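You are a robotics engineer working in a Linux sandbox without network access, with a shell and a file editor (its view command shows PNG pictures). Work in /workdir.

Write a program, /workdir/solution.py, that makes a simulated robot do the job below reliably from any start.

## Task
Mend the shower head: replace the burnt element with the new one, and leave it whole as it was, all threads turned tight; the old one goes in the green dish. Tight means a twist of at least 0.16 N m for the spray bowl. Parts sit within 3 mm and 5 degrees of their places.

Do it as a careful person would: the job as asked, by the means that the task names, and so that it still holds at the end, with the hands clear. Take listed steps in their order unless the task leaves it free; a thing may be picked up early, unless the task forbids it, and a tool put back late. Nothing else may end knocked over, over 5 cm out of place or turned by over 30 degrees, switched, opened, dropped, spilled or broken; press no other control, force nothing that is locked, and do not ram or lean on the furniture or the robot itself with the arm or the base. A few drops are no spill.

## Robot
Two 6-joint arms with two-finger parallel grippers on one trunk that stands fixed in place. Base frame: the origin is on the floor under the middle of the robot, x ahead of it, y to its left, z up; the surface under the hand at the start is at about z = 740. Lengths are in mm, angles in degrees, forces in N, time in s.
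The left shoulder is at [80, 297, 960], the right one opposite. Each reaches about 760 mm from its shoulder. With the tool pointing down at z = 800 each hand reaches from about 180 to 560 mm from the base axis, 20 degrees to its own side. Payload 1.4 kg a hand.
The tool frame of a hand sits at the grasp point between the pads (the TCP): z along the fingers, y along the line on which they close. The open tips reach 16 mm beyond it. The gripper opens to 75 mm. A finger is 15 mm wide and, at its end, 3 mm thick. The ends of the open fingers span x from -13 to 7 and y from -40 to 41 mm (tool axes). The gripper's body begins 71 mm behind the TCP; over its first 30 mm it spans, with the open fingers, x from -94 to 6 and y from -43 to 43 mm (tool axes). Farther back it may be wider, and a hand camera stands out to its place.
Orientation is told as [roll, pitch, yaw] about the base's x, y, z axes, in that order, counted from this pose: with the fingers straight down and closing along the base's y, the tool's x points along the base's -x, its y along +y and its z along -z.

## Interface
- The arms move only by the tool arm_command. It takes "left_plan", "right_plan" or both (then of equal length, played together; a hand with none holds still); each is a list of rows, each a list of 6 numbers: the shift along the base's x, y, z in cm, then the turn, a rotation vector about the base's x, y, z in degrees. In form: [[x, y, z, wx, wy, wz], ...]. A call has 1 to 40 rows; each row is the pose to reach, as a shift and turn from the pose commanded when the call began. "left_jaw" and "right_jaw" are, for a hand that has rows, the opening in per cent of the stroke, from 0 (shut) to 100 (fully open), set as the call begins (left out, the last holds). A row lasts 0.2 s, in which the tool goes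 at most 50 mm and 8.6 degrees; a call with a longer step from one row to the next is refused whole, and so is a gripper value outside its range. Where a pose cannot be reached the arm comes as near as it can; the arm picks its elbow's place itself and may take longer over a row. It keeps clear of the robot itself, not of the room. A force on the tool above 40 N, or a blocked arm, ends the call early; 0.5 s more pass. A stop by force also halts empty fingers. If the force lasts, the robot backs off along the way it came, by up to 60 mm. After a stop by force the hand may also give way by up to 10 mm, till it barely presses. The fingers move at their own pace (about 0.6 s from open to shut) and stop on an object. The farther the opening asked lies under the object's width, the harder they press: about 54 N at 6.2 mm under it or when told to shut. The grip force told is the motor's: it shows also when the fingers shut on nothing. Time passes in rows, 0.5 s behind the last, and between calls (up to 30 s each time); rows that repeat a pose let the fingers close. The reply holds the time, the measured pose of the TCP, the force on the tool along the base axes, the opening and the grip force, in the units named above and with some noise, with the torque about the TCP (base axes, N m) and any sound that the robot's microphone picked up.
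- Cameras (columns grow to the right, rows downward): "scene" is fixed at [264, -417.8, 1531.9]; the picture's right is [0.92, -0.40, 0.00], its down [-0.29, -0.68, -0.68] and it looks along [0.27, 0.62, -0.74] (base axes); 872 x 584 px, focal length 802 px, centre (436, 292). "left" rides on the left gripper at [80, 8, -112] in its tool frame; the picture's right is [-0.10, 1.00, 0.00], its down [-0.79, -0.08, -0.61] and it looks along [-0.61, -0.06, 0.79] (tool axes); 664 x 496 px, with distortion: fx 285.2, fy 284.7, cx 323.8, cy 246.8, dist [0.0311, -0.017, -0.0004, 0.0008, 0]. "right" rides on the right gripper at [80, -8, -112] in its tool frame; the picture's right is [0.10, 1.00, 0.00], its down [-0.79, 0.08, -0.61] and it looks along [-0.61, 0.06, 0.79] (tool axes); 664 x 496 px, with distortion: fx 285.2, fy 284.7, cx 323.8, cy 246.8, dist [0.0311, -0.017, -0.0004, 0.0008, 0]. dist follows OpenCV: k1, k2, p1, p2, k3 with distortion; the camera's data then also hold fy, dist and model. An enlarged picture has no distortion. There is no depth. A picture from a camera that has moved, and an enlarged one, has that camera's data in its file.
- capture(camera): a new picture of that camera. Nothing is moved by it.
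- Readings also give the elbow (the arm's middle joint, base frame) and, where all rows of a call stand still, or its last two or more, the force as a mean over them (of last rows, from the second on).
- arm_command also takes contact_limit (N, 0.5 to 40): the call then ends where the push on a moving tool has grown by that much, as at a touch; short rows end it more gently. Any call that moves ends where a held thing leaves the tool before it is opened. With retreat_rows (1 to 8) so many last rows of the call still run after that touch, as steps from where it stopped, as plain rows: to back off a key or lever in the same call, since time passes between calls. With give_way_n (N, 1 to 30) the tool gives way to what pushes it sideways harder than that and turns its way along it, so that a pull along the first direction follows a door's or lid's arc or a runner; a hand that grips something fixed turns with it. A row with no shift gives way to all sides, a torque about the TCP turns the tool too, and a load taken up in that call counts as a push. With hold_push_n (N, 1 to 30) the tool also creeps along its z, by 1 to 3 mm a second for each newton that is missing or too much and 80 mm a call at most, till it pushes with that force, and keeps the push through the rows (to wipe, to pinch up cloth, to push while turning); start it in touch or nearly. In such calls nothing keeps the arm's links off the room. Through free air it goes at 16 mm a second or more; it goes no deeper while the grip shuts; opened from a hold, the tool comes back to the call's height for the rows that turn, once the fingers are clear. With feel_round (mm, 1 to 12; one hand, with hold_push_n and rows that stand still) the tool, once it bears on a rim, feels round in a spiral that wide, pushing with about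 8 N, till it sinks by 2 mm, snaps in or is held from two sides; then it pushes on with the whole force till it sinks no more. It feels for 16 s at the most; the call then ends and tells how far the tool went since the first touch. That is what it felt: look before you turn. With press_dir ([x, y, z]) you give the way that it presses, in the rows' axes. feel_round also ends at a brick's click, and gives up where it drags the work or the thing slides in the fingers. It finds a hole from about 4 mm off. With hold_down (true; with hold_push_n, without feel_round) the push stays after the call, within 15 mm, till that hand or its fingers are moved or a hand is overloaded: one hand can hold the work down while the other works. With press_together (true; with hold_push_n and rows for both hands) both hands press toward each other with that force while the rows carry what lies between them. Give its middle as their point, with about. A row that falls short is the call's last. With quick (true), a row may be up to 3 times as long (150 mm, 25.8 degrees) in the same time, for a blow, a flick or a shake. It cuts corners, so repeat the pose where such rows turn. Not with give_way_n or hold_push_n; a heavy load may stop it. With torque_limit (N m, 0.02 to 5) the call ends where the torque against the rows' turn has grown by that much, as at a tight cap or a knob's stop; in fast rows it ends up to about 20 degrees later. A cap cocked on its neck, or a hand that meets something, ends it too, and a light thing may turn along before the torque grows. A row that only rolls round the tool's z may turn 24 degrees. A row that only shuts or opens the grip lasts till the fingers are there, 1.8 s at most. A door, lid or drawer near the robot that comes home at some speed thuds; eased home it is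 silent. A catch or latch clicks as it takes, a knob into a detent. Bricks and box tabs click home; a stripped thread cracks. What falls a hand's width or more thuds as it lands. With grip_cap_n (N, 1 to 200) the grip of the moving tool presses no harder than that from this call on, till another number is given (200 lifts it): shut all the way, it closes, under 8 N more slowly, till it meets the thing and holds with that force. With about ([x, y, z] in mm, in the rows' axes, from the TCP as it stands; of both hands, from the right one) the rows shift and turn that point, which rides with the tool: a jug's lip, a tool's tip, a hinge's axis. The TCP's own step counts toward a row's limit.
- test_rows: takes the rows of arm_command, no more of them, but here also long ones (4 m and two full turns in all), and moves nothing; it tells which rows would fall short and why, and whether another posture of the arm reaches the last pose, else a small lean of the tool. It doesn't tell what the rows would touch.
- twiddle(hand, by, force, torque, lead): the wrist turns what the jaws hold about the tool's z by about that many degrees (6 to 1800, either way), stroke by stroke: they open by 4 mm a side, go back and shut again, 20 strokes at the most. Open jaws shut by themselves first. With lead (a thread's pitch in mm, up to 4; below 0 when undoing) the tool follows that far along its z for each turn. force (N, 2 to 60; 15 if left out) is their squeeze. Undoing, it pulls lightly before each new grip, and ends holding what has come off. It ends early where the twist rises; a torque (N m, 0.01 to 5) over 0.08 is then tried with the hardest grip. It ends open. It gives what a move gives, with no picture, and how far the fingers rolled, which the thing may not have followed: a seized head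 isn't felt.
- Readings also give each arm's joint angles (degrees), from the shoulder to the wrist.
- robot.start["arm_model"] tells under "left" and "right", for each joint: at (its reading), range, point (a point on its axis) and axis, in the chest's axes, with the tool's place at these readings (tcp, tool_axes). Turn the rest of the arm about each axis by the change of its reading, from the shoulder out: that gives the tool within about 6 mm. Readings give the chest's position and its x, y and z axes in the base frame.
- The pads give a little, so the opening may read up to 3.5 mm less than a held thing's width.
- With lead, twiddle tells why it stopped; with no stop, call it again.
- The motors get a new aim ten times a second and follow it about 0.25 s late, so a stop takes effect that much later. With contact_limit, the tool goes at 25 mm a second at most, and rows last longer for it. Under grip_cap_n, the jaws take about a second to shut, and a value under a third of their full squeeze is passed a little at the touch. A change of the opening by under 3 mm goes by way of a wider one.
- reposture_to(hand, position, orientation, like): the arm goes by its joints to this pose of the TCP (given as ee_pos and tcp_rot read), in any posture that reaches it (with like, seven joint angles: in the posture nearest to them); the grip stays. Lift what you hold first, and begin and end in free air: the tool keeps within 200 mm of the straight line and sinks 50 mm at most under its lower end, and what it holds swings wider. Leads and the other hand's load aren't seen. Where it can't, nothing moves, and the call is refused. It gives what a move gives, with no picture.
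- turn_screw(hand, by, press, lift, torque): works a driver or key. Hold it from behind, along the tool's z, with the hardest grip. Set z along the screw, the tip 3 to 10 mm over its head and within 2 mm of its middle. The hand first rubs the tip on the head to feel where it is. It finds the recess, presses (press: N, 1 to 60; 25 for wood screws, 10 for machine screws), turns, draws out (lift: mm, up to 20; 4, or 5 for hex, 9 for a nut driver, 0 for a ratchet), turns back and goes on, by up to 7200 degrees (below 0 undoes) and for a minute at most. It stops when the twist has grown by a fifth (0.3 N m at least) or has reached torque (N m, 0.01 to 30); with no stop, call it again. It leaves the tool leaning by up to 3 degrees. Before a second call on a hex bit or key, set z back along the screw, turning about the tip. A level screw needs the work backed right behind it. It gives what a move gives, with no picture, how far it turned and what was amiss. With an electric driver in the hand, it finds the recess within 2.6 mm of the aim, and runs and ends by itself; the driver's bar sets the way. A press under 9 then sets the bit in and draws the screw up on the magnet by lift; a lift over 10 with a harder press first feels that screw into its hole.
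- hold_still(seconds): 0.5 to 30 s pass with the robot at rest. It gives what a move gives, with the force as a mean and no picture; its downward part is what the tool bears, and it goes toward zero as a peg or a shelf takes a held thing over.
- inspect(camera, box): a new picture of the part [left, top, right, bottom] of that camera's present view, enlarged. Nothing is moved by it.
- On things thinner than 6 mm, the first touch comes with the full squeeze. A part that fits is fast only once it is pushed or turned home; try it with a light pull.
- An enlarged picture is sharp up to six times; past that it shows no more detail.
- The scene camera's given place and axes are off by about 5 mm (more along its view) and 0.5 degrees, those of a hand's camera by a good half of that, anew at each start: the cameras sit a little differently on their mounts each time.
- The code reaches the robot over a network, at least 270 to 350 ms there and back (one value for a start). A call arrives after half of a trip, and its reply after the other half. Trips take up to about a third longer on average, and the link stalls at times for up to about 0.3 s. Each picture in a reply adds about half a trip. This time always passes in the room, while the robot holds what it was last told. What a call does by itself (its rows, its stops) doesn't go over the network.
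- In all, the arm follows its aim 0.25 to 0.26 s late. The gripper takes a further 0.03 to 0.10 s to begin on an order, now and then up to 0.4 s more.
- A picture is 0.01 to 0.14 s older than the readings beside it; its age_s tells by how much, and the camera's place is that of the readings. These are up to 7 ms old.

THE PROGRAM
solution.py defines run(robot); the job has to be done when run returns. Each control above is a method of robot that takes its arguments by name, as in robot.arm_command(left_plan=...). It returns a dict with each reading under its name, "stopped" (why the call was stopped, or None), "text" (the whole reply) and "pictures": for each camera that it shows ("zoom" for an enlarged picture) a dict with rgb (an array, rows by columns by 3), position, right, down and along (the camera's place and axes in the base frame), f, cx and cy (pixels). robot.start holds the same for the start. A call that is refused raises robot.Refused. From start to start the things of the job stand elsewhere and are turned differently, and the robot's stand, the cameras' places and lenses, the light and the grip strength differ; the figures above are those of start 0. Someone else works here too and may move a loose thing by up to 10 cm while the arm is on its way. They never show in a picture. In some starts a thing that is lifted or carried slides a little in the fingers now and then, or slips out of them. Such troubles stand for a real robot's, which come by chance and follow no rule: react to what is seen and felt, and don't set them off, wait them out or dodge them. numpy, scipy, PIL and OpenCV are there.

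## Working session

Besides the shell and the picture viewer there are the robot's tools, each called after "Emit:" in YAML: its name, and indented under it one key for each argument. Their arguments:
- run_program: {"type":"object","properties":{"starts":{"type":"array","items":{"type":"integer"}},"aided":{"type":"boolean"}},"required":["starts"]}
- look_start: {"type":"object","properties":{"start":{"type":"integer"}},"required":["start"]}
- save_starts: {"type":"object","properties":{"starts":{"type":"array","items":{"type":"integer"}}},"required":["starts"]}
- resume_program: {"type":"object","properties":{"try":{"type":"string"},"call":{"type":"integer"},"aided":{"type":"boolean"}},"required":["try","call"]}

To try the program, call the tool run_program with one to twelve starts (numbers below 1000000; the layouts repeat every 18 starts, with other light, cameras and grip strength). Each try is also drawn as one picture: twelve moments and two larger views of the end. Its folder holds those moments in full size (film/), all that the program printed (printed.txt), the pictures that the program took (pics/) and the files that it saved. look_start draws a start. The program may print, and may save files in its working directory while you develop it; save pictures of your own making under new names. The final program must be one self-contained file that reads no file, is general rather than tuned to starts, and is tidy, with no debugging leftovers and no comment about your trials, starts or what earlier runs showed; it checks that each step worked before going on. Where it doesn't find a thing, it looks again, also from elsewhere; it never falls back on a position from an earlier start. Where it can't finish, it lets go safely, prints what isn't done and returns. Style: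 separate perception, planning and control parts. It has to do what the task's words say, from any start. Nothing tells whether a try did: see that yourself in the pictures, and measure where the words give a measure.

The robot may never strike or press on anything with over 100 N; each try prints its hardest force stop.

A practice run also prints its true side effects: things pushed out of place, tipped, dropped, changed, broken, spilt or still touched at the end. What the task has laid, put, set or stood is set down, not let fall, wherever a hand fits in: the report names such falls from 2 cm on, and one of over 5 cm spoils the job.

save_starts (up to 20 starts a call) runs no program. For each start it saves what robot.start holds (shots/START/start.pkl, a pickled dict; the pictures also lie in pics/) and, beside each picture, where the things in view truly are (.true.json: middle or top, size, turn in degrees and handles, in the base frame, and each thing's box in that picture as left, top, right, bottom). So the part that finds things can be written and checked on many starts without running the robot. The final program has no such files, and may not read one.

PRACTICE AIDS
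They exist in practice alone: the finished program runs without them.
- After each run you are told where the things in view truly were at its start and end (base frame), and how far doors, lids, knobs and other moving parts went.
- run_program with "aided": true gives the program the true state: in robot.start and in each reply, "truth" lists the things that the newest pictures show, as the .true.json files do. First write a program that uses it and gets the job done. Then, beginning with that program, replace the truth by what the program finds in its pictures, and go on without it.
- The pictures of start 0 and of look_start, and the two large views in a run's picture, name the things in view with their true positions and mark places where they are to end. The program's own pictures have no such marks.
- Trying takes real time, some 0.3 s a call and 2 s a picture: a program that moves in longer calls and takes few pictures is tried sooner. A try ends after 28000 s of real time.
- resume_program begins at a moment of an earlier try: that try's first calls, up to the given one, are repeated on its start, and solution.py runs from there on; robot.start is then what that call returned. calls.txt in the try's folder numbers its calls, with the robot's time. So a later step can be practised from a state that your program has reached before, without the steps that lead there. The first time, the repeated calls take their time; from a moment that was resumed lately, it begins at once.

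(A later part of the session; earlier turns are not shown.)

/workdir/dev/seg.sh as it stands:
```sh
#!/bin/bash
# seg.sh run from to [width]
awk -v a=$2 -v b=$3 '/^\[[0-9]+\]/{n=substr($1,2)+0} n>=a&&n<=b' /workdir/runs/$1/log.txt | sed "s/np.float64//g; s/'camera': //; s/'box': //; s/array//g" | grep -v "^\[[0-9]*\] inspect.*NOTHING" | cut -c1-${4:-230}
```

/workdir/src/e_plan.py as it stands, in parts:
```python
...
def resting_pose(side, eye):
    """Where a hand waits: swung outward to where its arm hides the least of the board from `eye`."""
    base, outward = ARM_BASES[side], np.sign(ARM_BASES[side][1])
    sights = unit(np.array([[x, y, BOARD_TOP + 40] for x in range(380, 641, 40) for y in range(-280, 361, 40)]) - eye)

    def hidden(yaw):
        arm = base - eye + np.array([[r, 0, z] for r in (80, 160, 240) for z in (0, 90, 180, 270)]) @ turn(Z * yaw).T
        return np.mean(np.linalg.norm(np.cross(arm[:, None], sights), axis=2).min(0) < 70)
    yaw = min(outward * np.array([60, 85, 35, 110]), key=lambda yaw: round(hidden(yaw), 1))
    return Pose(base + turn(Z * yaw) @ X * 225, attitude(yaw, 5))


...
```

```bash
cd /workdir; sed -i 's/np.array(\[60, 85, 35, 110\])/np.array([60, 85, 110, 130])/' src/e_plan.py; for x in "213 160 170" "216 178 186" "218 149 157" "219 140 149" "223 183 192"; do set -- $x; echo "=== $1"; grep -m1 "hunt ('new" runs/048_start$1/log.txt | sed 's/np.float64//g; s/array//g'; dev/seg.sh 048_start$1 $2 $3 170 | grep -v "^\[[0-9]*\] inspect" ; grep "TRUE" runs/048_start$1/log.txt | grep -o "('new element', [^)]*)" | uniq | head -4; done
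```

```text
=== 213
    hunt ('new element', ([523. ,  83.2, 776.5]), ([ 0.2, -1.6, 57.3]), None)
[160] capture {'scene'}
      dish [477.  -72.3 756. ] 0.65
      TRUE []
    see_dish (True, ([477. , -72.3, 756. ]), None)
      filled True 0.312
      TRUE [('burnt element', [463.0, -72.0, 772.0], -121.0, 90)]
[162] t=487.7 hold left   {'seconds': 0.5} -> p=[166.4, 501.8, 962.8] r=[0.2, -5.0, 60.7] F=[1.0, 0.6, -0.2] Tz=-0.01 w=74.7 g=0.1 
=== checkpoint discard_burnt at call 162
##### insert_new t=487.7 undone=900
    best_grasp ('left', 'new element', (Grasp(yaw=(-24.730712292004398), lean=(54.0), hold=None, aside=0.0), (8.236567396962098)))
[163] t=493.4 arm_ left 23 [ 356.5 -416.  -123.1   16.4  -51.   -79.9] {'left_jaw': 100.0} -> p=[518.8, 85.5, 839.0] r=[0.3, -53.2, -25.6] F=[-3.0, 1.3, 1.2] Tz=-0.04 w=7
      fit ELEMENT p=[543.2  69.9 768.3] d=[ 14.5 -14.2  16.3] tilt=[-0.7 -3.  57.2] yaw=-0.0 share=0.33 n=50
      fit ELEMENT p=[540.2  50.9 810.8] d=[ 11.5 -33.3  58.8] tilt=[ 0.7 -1.9 57.3] yaw=0.0 share=0.46 n=48
[166] t=500.8 arm_ left 20 [ 15.3 -32.5  36.7   1.3   0.2   0.6] {'left_jaw': 73.33333333333333} -> p=[536.0, 51.8, 876.1] r=[2.4, -52.4, -26.9] F=[-2.4, 2.2, 0.6] Tz=-0.
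      fit ELEMENT p=[524.6  49.7 814.1] d=[-15.9  -0.3   2. ] tilt=[ 0.7 -0.9 57.3] yaw=0.0 share=0.32 n=117
      fit ELEMENT p=[556.4  50.2 852.2] d=[15.9  0.2 40.1] tilt=[-11.    4.6  56. ] yaw=0.5 share=0.37 n=77
Trouble: the new element isn't where it was
[169] t=523.9 arm_ left 9 [-51.3  23.8  86.2   0.    0.    0. ]  -> p=[489.6, 73.8, 963.4] r=[2.5, -53.5, -27.0] F=[2.4, -1.6, -0.7] Tz=-0.04 w=54.8 g=0.1 
[170] t=530.4 arm_ left 22 [-324.6  426.2   -3.4  -17.4   50.2   80.1] {'left_jaw': 100.0} -> p=[160.9, 503.7, 957.1] r=[0.5, -4.9, 60.9] F=[1.0, 3.1, 0.5] Tz=0.03 w=74.7
('new element', [532.0, 87.0, 776.0], 104.0, 0)
('new element', [467.0, 86.0, 768.0], -108.0, 90)
('new element', [466.0, 84.0, 768.0], -110.0, 90)
('new element', [400.0, 89.0, 768.0], 21.0, 90)
=== 216
    hunt ('new element', ([514.4,  92.5, 776.5]), ([ 0.3,  0.4, 57.3]), None)
[178] t=546.1 arm_ left 27 [-307.   537.4  141.    -6.1   34.4   96.9] {'left_jaw': 100.0} -> p=[163.0, 502.5, 960.8] r=[-0.1, -5.1, 59.8] F=[-0.9, -0.9, -0.5] Tz=0.0 w=7
[179] capture {'scene'}
      dish [503.2 -54.3 756. ] 0.9
      TRUE []
    see_dish (True, ([503.2, -54.3, 756. ]), None)
      filled True 0.151
      TRUE [('burnt element', [496.0, -65.0, 772.0], 49.0, 90)]
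[181] t=548.5 hold left   {'seconds': 0.5} -> p=[162.7, 502.1, 960.7] r=[0.0, -5.0, 59.8] F=[-0.2, 0.1, 0.7] Tz=0.01 w=75.2 g=0.0 
=== checkpoint discard_burnt at call 181
##### insert_new t=548.5 undone=900
    best_grasp ('left', 'new element', (Grasp(yaw=(30.414186846966402), lean=(54.0), hold=None, aside=0.0), (9.308012614968906)))
[182] t=554.1 arm_ left 23 [ 350.6 -415.  -121.    35.1  -34.9  -27.6] {'left_jaw': 100.0} -> p=[513.1, 83.5, 842.1] r=[-0.7, -53.3, 30.1] F=[-3.1, 3.2, 0.7] Tz=-0.05 w=7
      fit ELEMENT p=[528.   91.6 809.9] d=[ 9.3  1.4 57.9] tilt=[-9.3 -3.3 56.4] yaw=-0.2 share=0.35 n=56
      fit ELEMENT p=[507.3 132.  757.9] d=[-11.4  41.9   5.9] tilt=[11.3  3.3 56.1] yaw=-0.4 share=0.39 n=51
Trouble: the new element isn't where it was
[185] t=561.7 arm_ left 9 [-49.  -27.5  86.8   0.    0.    0. ]  -> p=[464.2, 56.7, 923.3] r=[0.4, -53.0, 29.3] F=[0.8, 0.2, -2.3] Tz=-0.01 w=75.2 g=0.1 
[186] t=567.0 arm_ left 22 [-299.2  443.3   36.7  -34.4   34.3   28.7] {'left_jaw': 100.0} -> p=[164.9, 504.4, 963.7] r=[0.6, -6.1, 60.9] F=[0.0, 0.4, -0.8] Tz=0.02 w=75.
('new element', [519.0, 87.0, 776.0], 66.0, 0)
('new element', [468.0, 69.0, 768.0], -120.0, 90)
('new element', [459.0, 99.0, 768.0], -54.0, 90)
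('new element', [459.0, 100.0, 768.0], -55.0, 90)
=== 218
    hunt ('new element', ([429. , 239. , 776.5]), ([ 0.5, -0.6, 57.3]), None)
[149] t=428.7 hold left   {'seconds': 0.5} -> p=[163.3, 503.3, 961.7] r=[0.2, -5.3, 59.2] F=[0.2, 1.4, -0.5] Tz=0.0 w=74.7 g=0.1 
=== checkpoint discard_burnt at call 149
##### insert_new t=428.7 undone=900
    best_grasp ('left', 'new element', (Grasp(yaw=(-3.3154364072412434), lean=(54.0), hold=None, aside=0.0), (10.093117539254354)))
[150] t=433.1 arm_ left 16 [ 259.4 -257.3 -122.    23.8  -45.2  -58.7] {'left_jaw': 100.0} -> p=[419.4, 243.2, 838.6] r=[-0.9, -52.7, -3.1] F=[0.6, -0.1, 1.6] Tz=-0.02 w=
      fit ELEMENT p=[426.8 238.4 778.5] d=[-2.  -7.7 26.5] tilt=[-7.   2.  56.8] yaw=0.1 share=0.27 n=47
      fit ELEMENT p=[444.4 247.1 769.2] d=[15.5  1.  17.2] tilt=[ 7.9 -1.8 56.7] yaw=0.2 share=0.46 n=58
[153] t=441.8 arm_ left 11 [23.4  3.1 -5.2  2.4  6.9  0.5] {'left_jaw': 73.33333333333333} -> p=[444.2, 245.2, 834.9] r=[1.2, -46.2, -3.9] F=[-0.4, -0.6, 2.1] Tz=0.01 w=5
      fit ELEMENT p=[446.3 247.7 768.4] d=[ 1.9  0.6 -0.8] tilt=[10.2 -1.1 56.4] yaw=0.2 share=0.34 n=113
      fit ELEMENT p=[440.5 249.2 784.8] d=[-3.9  2.1 15.6] tilt=[ 4.7 -1.3 57.1] yaw=0.1 share=0.37 n=87
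Trouble: the new element isn't where it was
[156] t=448.6 arm_ left 9 [-50.5   2.   93.4   0.    0.    0. ]  -> p=[398.2, 247.5, 930.0] r=[1.7, -47.4, -4.7] F=[2.5, 0.0, -0.3] Tz=-0.03 w=54.5 g=0.1 
[157] t=452.4 arm_ left 14 [-233.2  252.5   30.   -22.1   38.7   60.8] {'left_jaw': 100.0} -> p=[164.6, 500.8, 956.9] r=[1.1, -4.5, 60.6] F=[-1.7, -1.5, -1.0] Tz=0.0 w=74
('new element', [428.0, 244.0, 776.0], -169.0, 0)
('new element', [446.0, 169.0, 768.0], -166.0, 90)
('new element', [448.0, 169.0, 768.0], -166.0, 90)
('new element', [453.0, 162.0, 768.0], -45.0, 90)
=== 219
    hunt ('new element', ([432.6, -40.8, 776.5]), ([-0.3, -0.8, 57.3]), None)
[140] t=404.2 arm_ left 9 [-28.   26.7 103.4   0.    0.    0. ]  -> p=[468.1, -63.6, 981.3] r=[-7.9, -32.5, -39.0] F=[3.1, -2.6, 0.4] Tz=-0.03 w=0.2 g=12.7 
[141] t=410.5 arm_ left 27 [-303.1  563.6  -21.3    2.8   32.4   99.3] {'left_jaw': 100.0} -> p=[165.8, 505.4, 962.1] r=[-0.4, -5.1, 60.8] F=[1.1, 1.5, 0.7] Tz=0.05 w=75.
[142] capture {'scene'}
      dish [ 516.9 -144.4  756. ] 0.82
      TRUE []
    see_dish (True, ([ 516.9, -144.4,  756. ]), None)
      filled True 0.217
      TRUE [('burnt element', [543.0, -140.0, 772.0], -122.0, 90)]
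[144] t=412.9 hold left   {'seconds': 0.5} -> p=[165.3, 504.9, 961.7] r=[-0.4, -4.9, 60.8] F=[0.8, 3.0, 0.3] Tz=0.02 w=75.1 g=0.2 
=== checkpoint discard_burnt at call 144
##### insert_new t=412.9 undone=900
    best_grasp ('left', 'new element', (Grasp(yaw=(-42.552731666658396), lean=(54.0), hold=None, aside=0.0), (11.32455532033676)))
[145] t=419.2 arm_ left 26 [ 259.8 -540.7 -122.     9.3  -55.2  -96. ] {'left_jaw': 100.0} -> p=[420.3, -37.1, 837.8] r=[1.2, -53.1, -44.0] F=[-0.9, 1.5, 1.2] Tz=-0.03 w=
      fit ELEMENT p=[419.4 -37.  778.6] d=[-10.6   2.7  26.6] tilt=[-1.2  5.6 57. ] yaw=0.0 share=0.30 n=55
      fit ELEMENT p=[419.  -35.9 779. ] d=[-11.1   3.9  27. ] tilt=[-1.3  3.6 57.2] yaw=0.0 share=0.35 n=52
Trouble: the new element isn't where it was
[148] t=426.4 arm_ left 9 [-41.4  38.1  86.7   0.    0.    0. ]  -> p=[383.5, -1.1, 928.8] r=[1.4, -54.6, -44.3] F=[3.3, -1.6, -0.9] Tz=-0.04 w=75.1 g=0.1 
[149] t=431.8 arm_ left 23 [-218.5  501.1   31.2   -9.1   55.9   96.2] {'left_jaw': 100.0} -> p=[164.7, 503.0, 957.0] r=[0.4, -4.9, 61.0] F=[-0.7, -0.7, -0.1] Tz=0.05 w=7
('new element', [430.0, -50.0, 776.0], 61.0, 0)
('new element', [430.0, -50.0, 776.0], 62.0, 0)
('new element', [525.0, -4.0, 768.0], -57.0, 90)
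('new element', [526.0, -5.0, 768.0], -56.0, 90)
=== 223
    hunt ('new element', ([419.2, 114.4, 776.5]), ([ 0.9,  0.4, 57.3]), None)
      filled True 0.15
      TRUE [('burnt element', [532.0, -121.0, 772.0], 49.0, 90)]
[184] t=524.3 hold left   {'seconds': 0.5} -> p=[166.2, 500.5, 963.8] r=[0.8, -6.3, 59.7] F=[0.6, 1.7, 1.0] Tz=-0.03 w=74.8 g=0.1 
=== checkpoint discard_burnt at call 184
##### insert_new t=524.3 undone=900
    best_grasp ('left', 'new element', (Grasp(yaw=(18.95153649396449), lean=(54.0), hold=None, aside=0.0), (10.699810796879351)))
[185] t=529.5 arm_ left 20 [ 257.9 -383.  -124.1   30.3  -38.1  -38.7] {'left_jaw': 100.0} -> p=[422.6, 114.8, 839.0] r=[-0.2, -52.5, 18.4] F=[-1.5, 0.4, 1.5] Tz=-0.05 w=
      fit ELEMENT p=[428.1 125.6 793.1] d=[-1.5  6.2 41.1] tilt=[-11.1  -2.8  56.1] yaw=-0.3 share=0.34 n=59
      fit ELEMENT p=[444.  122.3 759.2] d=[14.4  3.   7.2] tilt=[ 9.2  1.6 56.5] yaw=-0.1 share=0.45 n=57
[188] t=538.6 arm_ left 10 [ 21.9   6.4 -15.7  -1.    8.1   0.6] {'left_jaw': 73.33333333333333} -> p=[445.5, 123.5, 825.5] r=[2.1, -45.8, 18.1] F=[-2.1, 0.9, 1.2] Tz=0.0
      fit ELEMENT p=[441.2 132.4 761.5] d=[-2.8 10.1  2.3] tilt=[12.3 -2.9 55.9] yaw=-0.1 share=0.39 n=132
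      fit ELEMENT p=[445.4 128.1 759.5] d=[1.4 5.8 0.3] tilt=[13.6 -0.1 55.7] yaw=-0.2 share=0.38 n=84
Trouble: the new element isn't where it was
[191] t=545.2 arm_ left 9 [-46.8 -18.1  93.8   0.    0.    0. ]  -> p=[400.0, 101.4, 915.9] r=[1.3, -45.2, 17.6] F=[1.0, 0.7, -2.0] Tz=-0.03 w=54.6 g=0.0 
[192] t=549.9 arm_ left 19 [-235.   398.6   44.1  -26.7   31.2   40.1] {'left_jaw': 100.0} -> p=[164.3, 503.3, 961.7] r=[1.2, -5.8, 61.0] F=[0.7, -0.1, -1.0] Tz=0.05 w=74
('new element', [428.0, 121.0, 776.0], 178.0, 0)
('new element', [453.0, 37.0, 768.0], -171.0, 90)
('new element', [453.0, 37.0, 768.0], -170.0, 90)
('new element', [453.0, 38.0, 768.0], -144.0, 90)
```

```bash
cd /workdir; for r in 213 216 218 219 223; do echo == $r; awk '/^\[[0-9]+\]/{n=substr($1,2)+0} /FORCED/{print n, $0} /^#####/{print n,$2} /TRUE/{ if (match($0,/\(.new element., [^)]*\)/)) {s=substr($0,RSTART,RLENGTH); print n, s}}' runs/048_start$r/log.txt | head -14; done; ls runs/048_start218/fit15[1-5]* runs/048_start218/fit1[2-4]*; dev/seg.sh 048_start218 120 149 170 | grep -v "inspect"
```

```text
== 213
 prepare
17 ('new element', [532.0, 87.0, 776.0], 104.0, 0)
21 remove_bowl
109 ('new element', [532.0, 87.0, 776.0], 104.0, 0)
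111 remove_chamber
130 ('new element', [532.0, 87.0, 776.0], 104.0, 0)
131 discard_burnt
162 insert_new
172 ('new element', [467.0, 86.0, 768.0], -108.0, 90)
187 ('new element', [466.0, 84.0, 768.0], -110.0, 90)
194 ('new element', [400.0, 89.0, 768.0], 21.0, 90)
207 ('new element', [401.0, 89.0, 768.0], 21.0, 90)
214 ('new element', [410.0, 103.0, 768.0], 145.0, 90)
224 ('new element', [410.0, 103.0, 768.0], 145.0, 90)
== 216
 prepare
7 ('new element', [519.0, 87.0, 776.0], 66.0, 0)
10 remove_bowl
94 ('new element', [519.0, 87.0, 776.0], 66.0, 0)
96 remove_chamber
113 ('new element', [519.0, 87.0, 776.0], 66.0, 0)
114 discard_burnt
133 FORCED DROP burnt element row 10 of 17 [518.3  46.3 835.7]
181 insert_new
188 ('new element', [468.0, 69.0, 768.0], -120.0, 90)
195 ('new element', [468.0, 69.0, 768.0], -120.0, 90)
202 ('new element', [459.0, 99.0, 768.0], -54.0, 90)
212 ('new element', [459.0, 100.0, 768.0], -55.0, 90)
213 FORCED DROP new element row 25 of 36 [451.5 129.2 827.7]
== 218
 prepare
7 ('new element', [428.0, 244.0, 776.0], -169.0, 0)
10 remove_bowl
100 ('new element', [428.0, 244.0, 776.0], -169.0, 0)
102 remove_chamber
119 ('new element', [428.0, 244.0, 776.0], -169.0, 0)
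120 discard_burnt
149 insert_new
159 ('new element', [446.0, 169.0, 768.0], -166.0, 90)
166 ('new element', [448.0, 169.0, 768.0], -166.0, 90)
173 ('new element', [453.0, 162.0, 768.0], -45.0, 90)
185 ('new element', [455.0, 160.0, 768.0], -44.0, 89)
186 FORCED DROP new element row 28 of 36 [438.4 172.6 825.1]
382 free_hands
== 219
 prepare
7 ('new element', [430.0, -50.0, 776.0], 61.0, 0)
10 remove_bowl
98 ('new element', [430.0, -50.0, 776.0], 62.0, 0)
100 remove_chamber
117 ('new element', [430.0, -50.0, 776.0], 62.0, 0)
118 discard_burnt
137 FORCED DROP burnt element row 13 of 16 [499.  -94.2 839.6]
144 insert_new
151 ('new element', [525.0, -4.0, 768.0], -57.0, 90)
161 ('new element', [526.0, -5.0, 768.0], -56.0, 90)
165 ('new element', [523.0, 95.0, 859.0], 86.0, 5)
168 ('new element', [527.0, 91.0, 842.0], 85.0, 2)
171 ('new element', [527.0, 91.0, 837.0], 85.0, 2)
== 223
 prepare
7 ('new element', [428.0, 121.0, 776.0], 178.0, 0)
10 remove_bowl
104 ('new element', [428.0, 121.0, 776.0], 178.0, 0)
106 remove_chamber
123 ('new element', [428.0, 121.0, 776.0], 178.0, 0)
124 discard_burnt
143 FORCED DROP burnt element row 4 of 17 [531.1  73.2 831.8]
184 insert_new
194 ('new element', [453.0, 37.0, 768.0], -171.0, 90)
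201 ('new element', [453.0, 37.0, 768.0], -170.0, 90)
202 FORCED DROP new element row 8 of 30 [464.   10.4 806.9]
208 ('new element', [453.0, 38.0, 768.0], -144.0, 90)
217 ('new element', [454.0, 37.0, 768.0], -143.0, 90)
runs/048_start218/fit123_044_HOUSING.jpg
runs/048_start218/fit125_045_HOUSING.jpg
runs/048_start218/fit129_046_ELEMENT.jpg
runs/048_start218/fit131_047_ELEMENT.jpg
runs/048_start218/fit133_048_ELEMENT.jpg
runs/048_start218/fit141_049_ELEMENT.jpg
runs/048_start218/fit151_050_ELEMENT.jpg
runs/048_start218/fit152_051_ELEMENT.jpg
runs/048_start218/fit154_052_ELEMENT.jpg
runs/048_start218/fit155_053_ELEMENT.jpg
[120] t=347.9 hold left   {'seconds': 0.5} -> p=[487.7, 463.8, 835.2] r=[-0.6, -33.5, 21.4] F=[0.6, 0.7, -2.1] Tz=0.01 w=74.7 g=0.1 
=== checkpoint remove_chamber at call 120
##### discard_burnt t=347.9 undone=900
    best_grasp ('left', 'burnt element', (Grasp(yaw=(-26.996128889849867), lean=(30.0), hold=None, aside=0.0), (10.34184669910577)))
    into_dish ('left', (10.8), 24, ([ 15.8, -11. ,   6.5]))
    best_grasp ('right', 'burnt element', (Grasp(yaw=(54.368050234128205), lean=(60.0), hold=None, aside=0.0), -0.6358208760219242))
    into_dish ('right', (11.2), 33, ([ -9.8, -20.1,   8.7]))
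[121] t=352.9 arm_ left 14 [-322.7   36.2  124.8  -18.5   22.4   38. ] {'left_jaw': 100.0} -> p=[163.2, 502.2, 962.8] r=[-0.1, -5.3, 60.8] F=[1.6, 3.3, 0.8] Tz=-0.02 w=74
[122] t=360.7 arm_ right 34 [335.3 699.2 -87.5  39.8 -31.4  31.3] {'right_jaw': 0.0} -> p=[496.0, 199.2, 870.5] r=[49.2, 0.4, -28.0] F=[-5.1, -4.4, 1.6] Tz=0.04 w=0.0 g=4
      fit HOUSING p=[523.9 228.  742.6] d=[ -1.9 -14.8 -15.2] tilt=[ 4.6  1.  57.1] yaw=-0.8 share=0.79 n=297
[124] t=364.4 arm_ right 9 [ 13.7 -13.6 -47.2  -0.5   3.9  -0.6]  -> p=[513.8, 183.9, 825.0] r=[47.1, 3.0, -29.4] F=[-2.0, -2.4, 1.3] Tz=0.01 w=0.0 g=41.6 
      fit HOUSING p=[533.  231.7 746.1] d=[-1.1  1.5  0.4] tilt=[ 0.2 -0.2 57.3] yaw=-0.8 share=0.78 n=436
[126] t=368.0 arm_ right 7 [ -4.7   3.2 -17.4   0.3   0.8   0.7]  -> p=[510.6, 187.2, 807.0] r=[46.5, 4.0, -28.8] F=[-6.0, -4.0, 1.3] Tz=-0.04 w=0.0 g=41.3 
[127] t=371.9 arm_ right 15 [0. 0. 0. 0. 0. 0.] {'hold_push_n': 10.0, 'press_dir': [0.0, 0.0, -1.0], 'hold_down': True} -> p=[516.5, 199.1, 789.7] r=[51.6, 3.9, -27.3] F=
    best_grasp ('left', 'burnt element', (Grasp(yaw=(-26.996128889849867), lean=(30.0), hold=None, aside=0.0), (10.34184669910577)))
[128] t=376.8 arm_ left 18 [ 359.7 -256.5  -84.2    8.1  -26.3  -86.3] {'left_jaw': 100.0} -> p=[521.7, 243.7, 878.1] r=[-0.1, -29.1, -27.0] F=[-2.7, -0.2, 0.0] Tz=0.04 w
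      fit ELEMENT p=[531.2 239.6 790.7] d=[ 5.4 -3.2  2. ] tilt=[-4.   0.3 57.2] yaw=-0.8 share=0.83 n=123
[130] t=381.4 arm_ left 8 [ -0.3  -1.2 -21.2  -0.5  -4.8   0.2] {'left_jaw': 73.33333333333333} -> p=[521.1, 240.8, 858.4] r=[2.1, -33.8, -28.5] F=[-0.4, 0.5, -0.3] Tz=0.
      fit ELEMENT p=[524.3 238.6 791.1] d=[-0.8 -1.4  0.8] tilt=[ 1.6 -1.1 57.3] yaw=-0.8 share=0.95 n=291
[132] t=385.1 arm_ left 8 [  1.3  -1.  -22.2   1.1   1.8   0.5]  -> p=[522.4, 240.4, 835.3] r=[1.8, -31.9, -28.2] F=[-2.8, 0.5, 0.8] Tz=-0.02 w=54.7 g=0.1 
      fit ELEMENT p=[526.4 238.4 791.1] d=[ 0.3  1.1 -0.2] tilt=[-0.4  0.1 57.3] yaw=-0.8 share=0.92 n=282
[134] t=388.1 arm_ left 2 [0. 0. 0. 0. 0. 0.] {'grip_cap_n': 45.0, 'left_jaw': 0.0} -> p=[522.9, 240.6, 835.3] r=[2.1, -31.8, -28.2] F=[-4.3, 1.4, -0.2] Tz=-0.17 w=30.7 g
      TRUE [('burnt element', [526.0, 240.0, 808.0], -90.0, 0)]
    take ('burnt element', 900, None)
[135] t=390.3 arm_ left 6 [ 0.  0. 28.  0.  0.  0.]  -> p=[525.3, 240.3, 859.4] r=[2.1, -31.9, -28.2] F=[0.5, 0.1, -1.9] Tz=0.0 w=30.7 g=42.4 ['heard: pop']
[136] t=391.9 arm_ left 3 [ 0.  0. 10.  0.  0.  0.]  -> p=[525.3, 240.3, 868.9] r=[2.1, -31.9, -28.2] F=[0.5, 1.7, -2.9] Tz=-0.03 w=30.7 g=42.2 
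[137] t=394.6 arm_ right 9 [-26.1 -51.9  84.    0.    0.    0. ]  -> p=[483.3, 137.6, 835.9] r=[46.0, 4.7, -29.3] F=[4.5, 2.9, -1.4] Tz=-0.04 w=0.0 g=41.0 
[138] t=401.7 arm_ right 31 [-318.3 -637.6  124.1  -39.7   26.1  -29.1] {'right_jaw': 100.0} -> p=[167.5, -499.4, 966.8] r=[1.5, -5.1, -59.9] F=[1.2, -2.4, 0.1] Tz=-0.04 
[139] t=406.3 arm_ left 18 [ -18.9 -251.3   12.6    2.6    4.    -7.7]  -> p=[504.8, -13.4, 888.9] r=[1.9, -27.8, -36.0] F=[-4.5, 3.2, -1.0] Tz=-0.01 w=30.7 g=42.5 
[140] capture {'left'}
      dish [521.6 -39.  756. ] 0.75
      TRUE [('green dish', [525.0, -25.0, 763.0], -90.0, 0)]
    see_dish (True, ([521.6, -39. , 756. ]), None)
      fit ELEMENT p=[504.9 -14.6 844.3] d=[ 0.5  0.2 -0.4] tilt=[ 2.8 -1.4 57.2] yaw=-8.7 share=0.91 n=205
    into_dish ('left', (11.2), 28, ([21.6, -6. ,  7.5]))
[142] t=411.4 arm_ left 10 [ 16.8 -23.  -63.6  -5.3 -30.6 -16.5]  -> p=[521.5, -33.2, 821.3] r=[28.2, -49.8, -68.8] F=[-0.8, 1.4, 1.4] Tz=0.05 w=30.7 g=41.7 
[143] t=415.9 arm_ left 18 [0. 0. 0. 0. 0. 0.] {'hold_push_n': 2.0, 'press_dir': [0.0, 0.0, -1.0]} -> p=[525.9, -36.0, 810.0] r=[29.8, -51.2, -70.1] F=[-1.8, 1.3, 4.3] Tz
[144] t=417.4 arm_ left 2 [0. 0. 0. 0. 0. 0.] {'left_jaw': 73.33333333333333} -> p=[525.5, -35.9, 809.0] r=[29.7, -51.0, -70.0] F=[-2.3, 1.0, 1.2] Tz=0.06 w=54.5 g=0.1 
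[145] t=419.4 arm_ left 5 [ 0.  0. 50.  0.  0.  0.]  -> p=[524.3, -36.0, 851.9] r=[29.4, -50.7, -69.9] F=[0.4, 0.0, -1.9] Tz=0.05 w=54.5 g=0.0 
[146] t=426.0 arm_ left 28 [-359.3  536.   108.1  -26.7   54.9  105.6] {'left_jaw': 100.0} -> p=[163.2, 503.8, 961.8] r=[0.3, -5.4, 59.2] F=[0.7, 2.2, 0.2] Tz=-0.02 w=74.
[147] capture {'scene'}
      dish [525.6 -23.  756. ] 0.8
      TRUE []
    see_dish (True, ([525.6, -23. , 756. ]), None)
      filled True 0.269
      TRUE [('burnt element', [528.0, -24.0, 772.0], -113.0, 90)]
[149] t=428.7 hold left   {'seconds': 0.5} -> p=[163.3, 503.3, 961.7] r=[0.2, -5.3, 59.2] F=[0.2, 1.4, -0.5] Tz=0.0 w=74.7 g=0.1 
=== checkpoint discard_burnt at call 149
##### insert_new t=428.7 undone=900
    best_grasp ('left', 'new element', (Grasp(yaw=(-3.3154364072412434), lean=(54.0), hold=None, aside=0.0), (10.093117539254354)))
```

View /workdir/runs/048_start218/film.png

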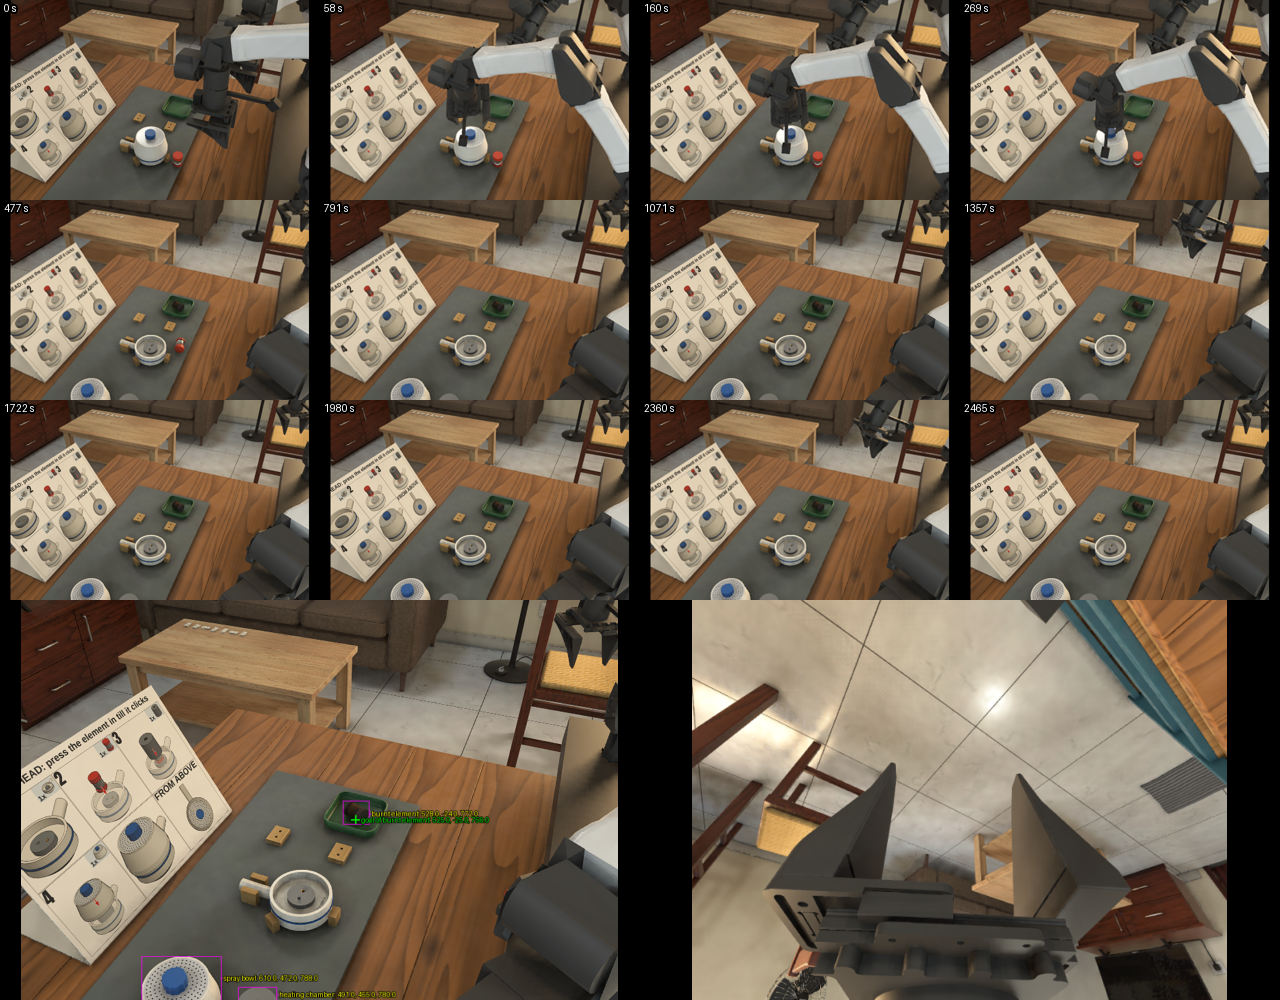

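```bash
cd /workdir; dev/seg.sh 048_start218 183 224 150 | grep -v "^\[[0-9]*\] inspect"; ls runs/048_start218/ | grep "fit\(19\|20\|21\)" | tr '\n' ' '
```

```text
      fit ELEMENT p=[464.8 170.1 773.5] d=[-1.4 -0.2  0. ] tilt=[-40.8 -40.2  -0.7] yaw=62.3 share=0.94 n=267
      pins yaw=117.3 share=0.51 n=334
[185] t=592.5 arm_ left 2 [0. 0. 0. 0. 0. 0.] {'grip_cap_n': 45.0, 'left_jaw': 0.0} -> p=[437.0, 137.1, 780.1] r=[0.4, 35.9, -135.0] F=[-1.3, 0.5, 1.6
      TRUE [('new element', [455.0, 160.0, 768.0], -44.0, 89)]
    take ('new element', 900, None)
[186] t=600.0 arm_ left 28 [ 17.5  29.8  92.5 -77.1  -0.   78.2]  -> p=[448.0, 168.8, 867.5] r=[-0.4, -32.8, -44.9] F=[2.6, -1.4, 0.1] Tz=-0.02 w=30.9
FORCED DROP new element row 28 of 36 [438.4 172.6 825.1]
[187] t=602.5 arm_ left 2 [0. 0. 0. 0. 0. 0.] {'left_jaw': 50.53333333333333} -> p=[453.2, 167.2, 870.3] r=[0.0, -33.9, -44.5] F=[-0.7, -0.5, -0.4] Tz
[188] t=607.1 arm_ left 2 [0. 0. 0. 0. 0. 0.] {'grip_cap_n': 15.0, 'left_jaw': 0.0} -> p=[453.3, 167.4, 870.4] r=[0.0, -34.0, -44.5] F=[1.9, -1.4, 0.2
Trouble: the new element slipped out of the fingers
[189] t=610.8 arm_ left 9 [-27.9  27.4 103.    0.    0.    0. ]  -> p=[429.4, 194.3, 972.8] r=[0.1, -34.5, -44.1] F=[0.3, -0.4, -2.6] Tz=0.01 w=0.3 g=
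[190] t=616.7 arm_ left 18 [-264.4  305.7  -12.8   -4.8   33.5  101.5] {'left_jaw': 100.0} -> p=[164.4, 501.8, 961.5] r=[-0.5, -5.2, 59.4] F=[1.4, 1.2
[191] capture {'scene'}
      resting ELEMENT at [525.8 242.8 788. ] p=[525.8 242.8 788. ] tilt=[ 0.   0.  57.3] share=0.00 n=0
[193] t=676.0 arm_ left 18 [ 274.7 -329.4  -35.4    2.3   -4.7  -77.9]  -> p=[436.4, 168.6, 928.4] r=[-0.2, -10.3, -18.4] F=[-1.1, 1.2, 0.6] Tz=-0.02 
[194] capture {'left'}
      resting ELEMENT at [525.8 242.8 788. ] p=[525.8 242.8 788. ] tilt=[ 0.   0.  57.3] share=0.00 n=0
[196] t=733.6 arm_ left 17 [-271.   331.4   32.5   -1.8    5.3   78.4] {'left_jaw': 100.0} -> p=[165.3, 501.7, 958.1] r=[0.7, -5.0, 59.9] F=[0.7, 2.0,
[197] t=737.9 arm_ left 11 [ 196.3 -170.8   49.2    7.9  -13.5  -53.9]  -> p=[360.1, 330.7, 1006.3] r=[-0.4, -19.3, 6.5] F=[-3.0, 0.2, -1.3] Tz=0.05 w
[198] capture {'left'}
      resting ELEMENT at [525.8 242.8 788. ] p=[525.8 242.8 788. ] tilt=[ 0.   0.  57.3] share=0.00 n=0
[200] t=791.0 arm_ left 11 [-196.9  169.5  -47.    -7.8   12.8   53.4] {'left_jaw': 100.0} -> p=[165.4, 500.8, 958.9] r=[0.3, -5.4, 60.1] F=[-1.0, -2.
[201] t=796.1 arm_ left 16 [ 203.2 -335.3   48.4    4.7  -15.3  -83.2]  -> p=[366.6, 165.4, 1007.2] r=[-0.6, -19.5, -23.3] F=[-1.5, 0.2, 0.0] Tz=0.01 
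[202] capture {'left'}
      resting ELEMENT at [712.1 482.9 752. ] p=[712.1 482.9 752. ] tilt=[ 0.   0.  57.3] share=0.00 n=0
      resting ELEMENT at [525.8 242.8 788. ] p=[525.8 242.8 788. ] tilt=[ 0.   0.  57.3] share=0.00 n=0
[205] t=850.5 arm_ left 16 [-202.9  334.9  -48.5   -4.5   15.5   83. ] {'left_jaw': 100.0} -> p=[164.2, 499.4, 962.9] r=[0.5, -5.2, 59.4] F=[1.0, 0.9,
[206] t=856.0 arm_ right 17 [206.1 366.3  40.2  -5.6 -15.8  86.9]  -> p=[366.8, -132.2, 1007.1] r=[0.3, -19.5, 28.9] F=[-0.6, -1.2, -1.1] Tz=0.02 w=74
[207] capture {'right'}
      resting ELEMENT at [477.2 720.9 752. ] p=[471.6 693.1 811.9] tilt=[ -0.6 -16.7 -54.8] share=0.38 n=56
      resting ELEMENT at [459.8 709.  752. ] p=[459.9 712.1 780.6] tilt=[  7.8  54.  -17.6] share=0.46 n=52
      resting ELEMENT at [525.8 242.8 788. ] p=[525.8 242.8 788. ] tilt=[ 0.   0.  57.3] share=0.00 n=0
      resting ELEMENT at [453.2 693.5 752. ] p=[470.7 688.9 813.2] tilt=[ -1.  -16.9 -54.7] share=0.43 n=63
      resting ELEMENT at [543.3 671.4 752. ] p=[555.5 687.1 771.7] tilt=[-17.8 -51.4  18. ] share=0.42 n=39
      resting ELEMENT at [427.2 688.9 752. ] p=[459.5 731.7 774.9] tilt=[ -0.4 -54.8  16.8] share=0.36 n=43
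[214] t=944.3 arm_ right 17 [-203.  -368.4  -46.7    4.2   15.7  -88.2] {'right_jaw': 100.0} -> p=[168.0, -503.4, 959.7] r=[-0.5, -5.7, -60.4] F=[1.5,
[215] t=950.9 arm_ right 22 [213.3 467.1  47.6  -2.4 -16.1  99.3]  -> p=[380.7, -32.0, 1008.9] r=[0.5, -20.3, 39.8] F=[-3.0, -3.6, -2.1] Tz=0.02 w=74.
[216] capture {'right'}
      resting ELEMENT at [466.2 684.1 752. ] p=[462.5 727.7 785.3] tilt=[ -8.1 -54.   17.3] share=0.41 n=42
      resting ELEMENT at [471.7 723.1 752. ] p=[459.7 704.6 791.4] tilt=[  8.6  53.5 -18.6] share=0.39 n=41
      resting ELEMENT at [525.8 242.8 788. ] p=[525.8 242.8 788. ] tilt=[ 0.   0.  57.3] share=0.00 n=0
[220] t=1021.8 arm_ right 22 [-215.9 -468.   -48.     2.4   16.9  -99.2] {'right_jaw': 100.0} -> p=[164.6, -505.4, 958.4] r=[-0.5, -5.0, -60.7] F=[0.5
[221] capture {'scene'}
      resting ELEMENT at [525.8 242.8 788. ] p=[525.8 242.8 788. ] tilt=[ 0.   0.  57.3] share=0.00 n=0
Trouble: the new element isn't to be seen
[223] capture {'scene'}
      resting ELEMENT at [525.8 242.8 788. ] p=[525.8 242.8 788. ] tilt=[ 0.   0.  57.3] share=0.00 n=0
fit192_065_resting.jpg fit195_066_resting.jpg fit199_067_resting.jpg fit203_068_resting.jpg fit204_069_resting.jpg fit208_070_resting.jpg fit209_071_resting.jpg fit210_072_resting.jpg fit211_073_resting.jpg fit212_074_resting.jpg fit213_075_resting.jpg fit217_076_resting.jpg fit218_077_resting.jpg fit219_078_resting.jpg 
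```

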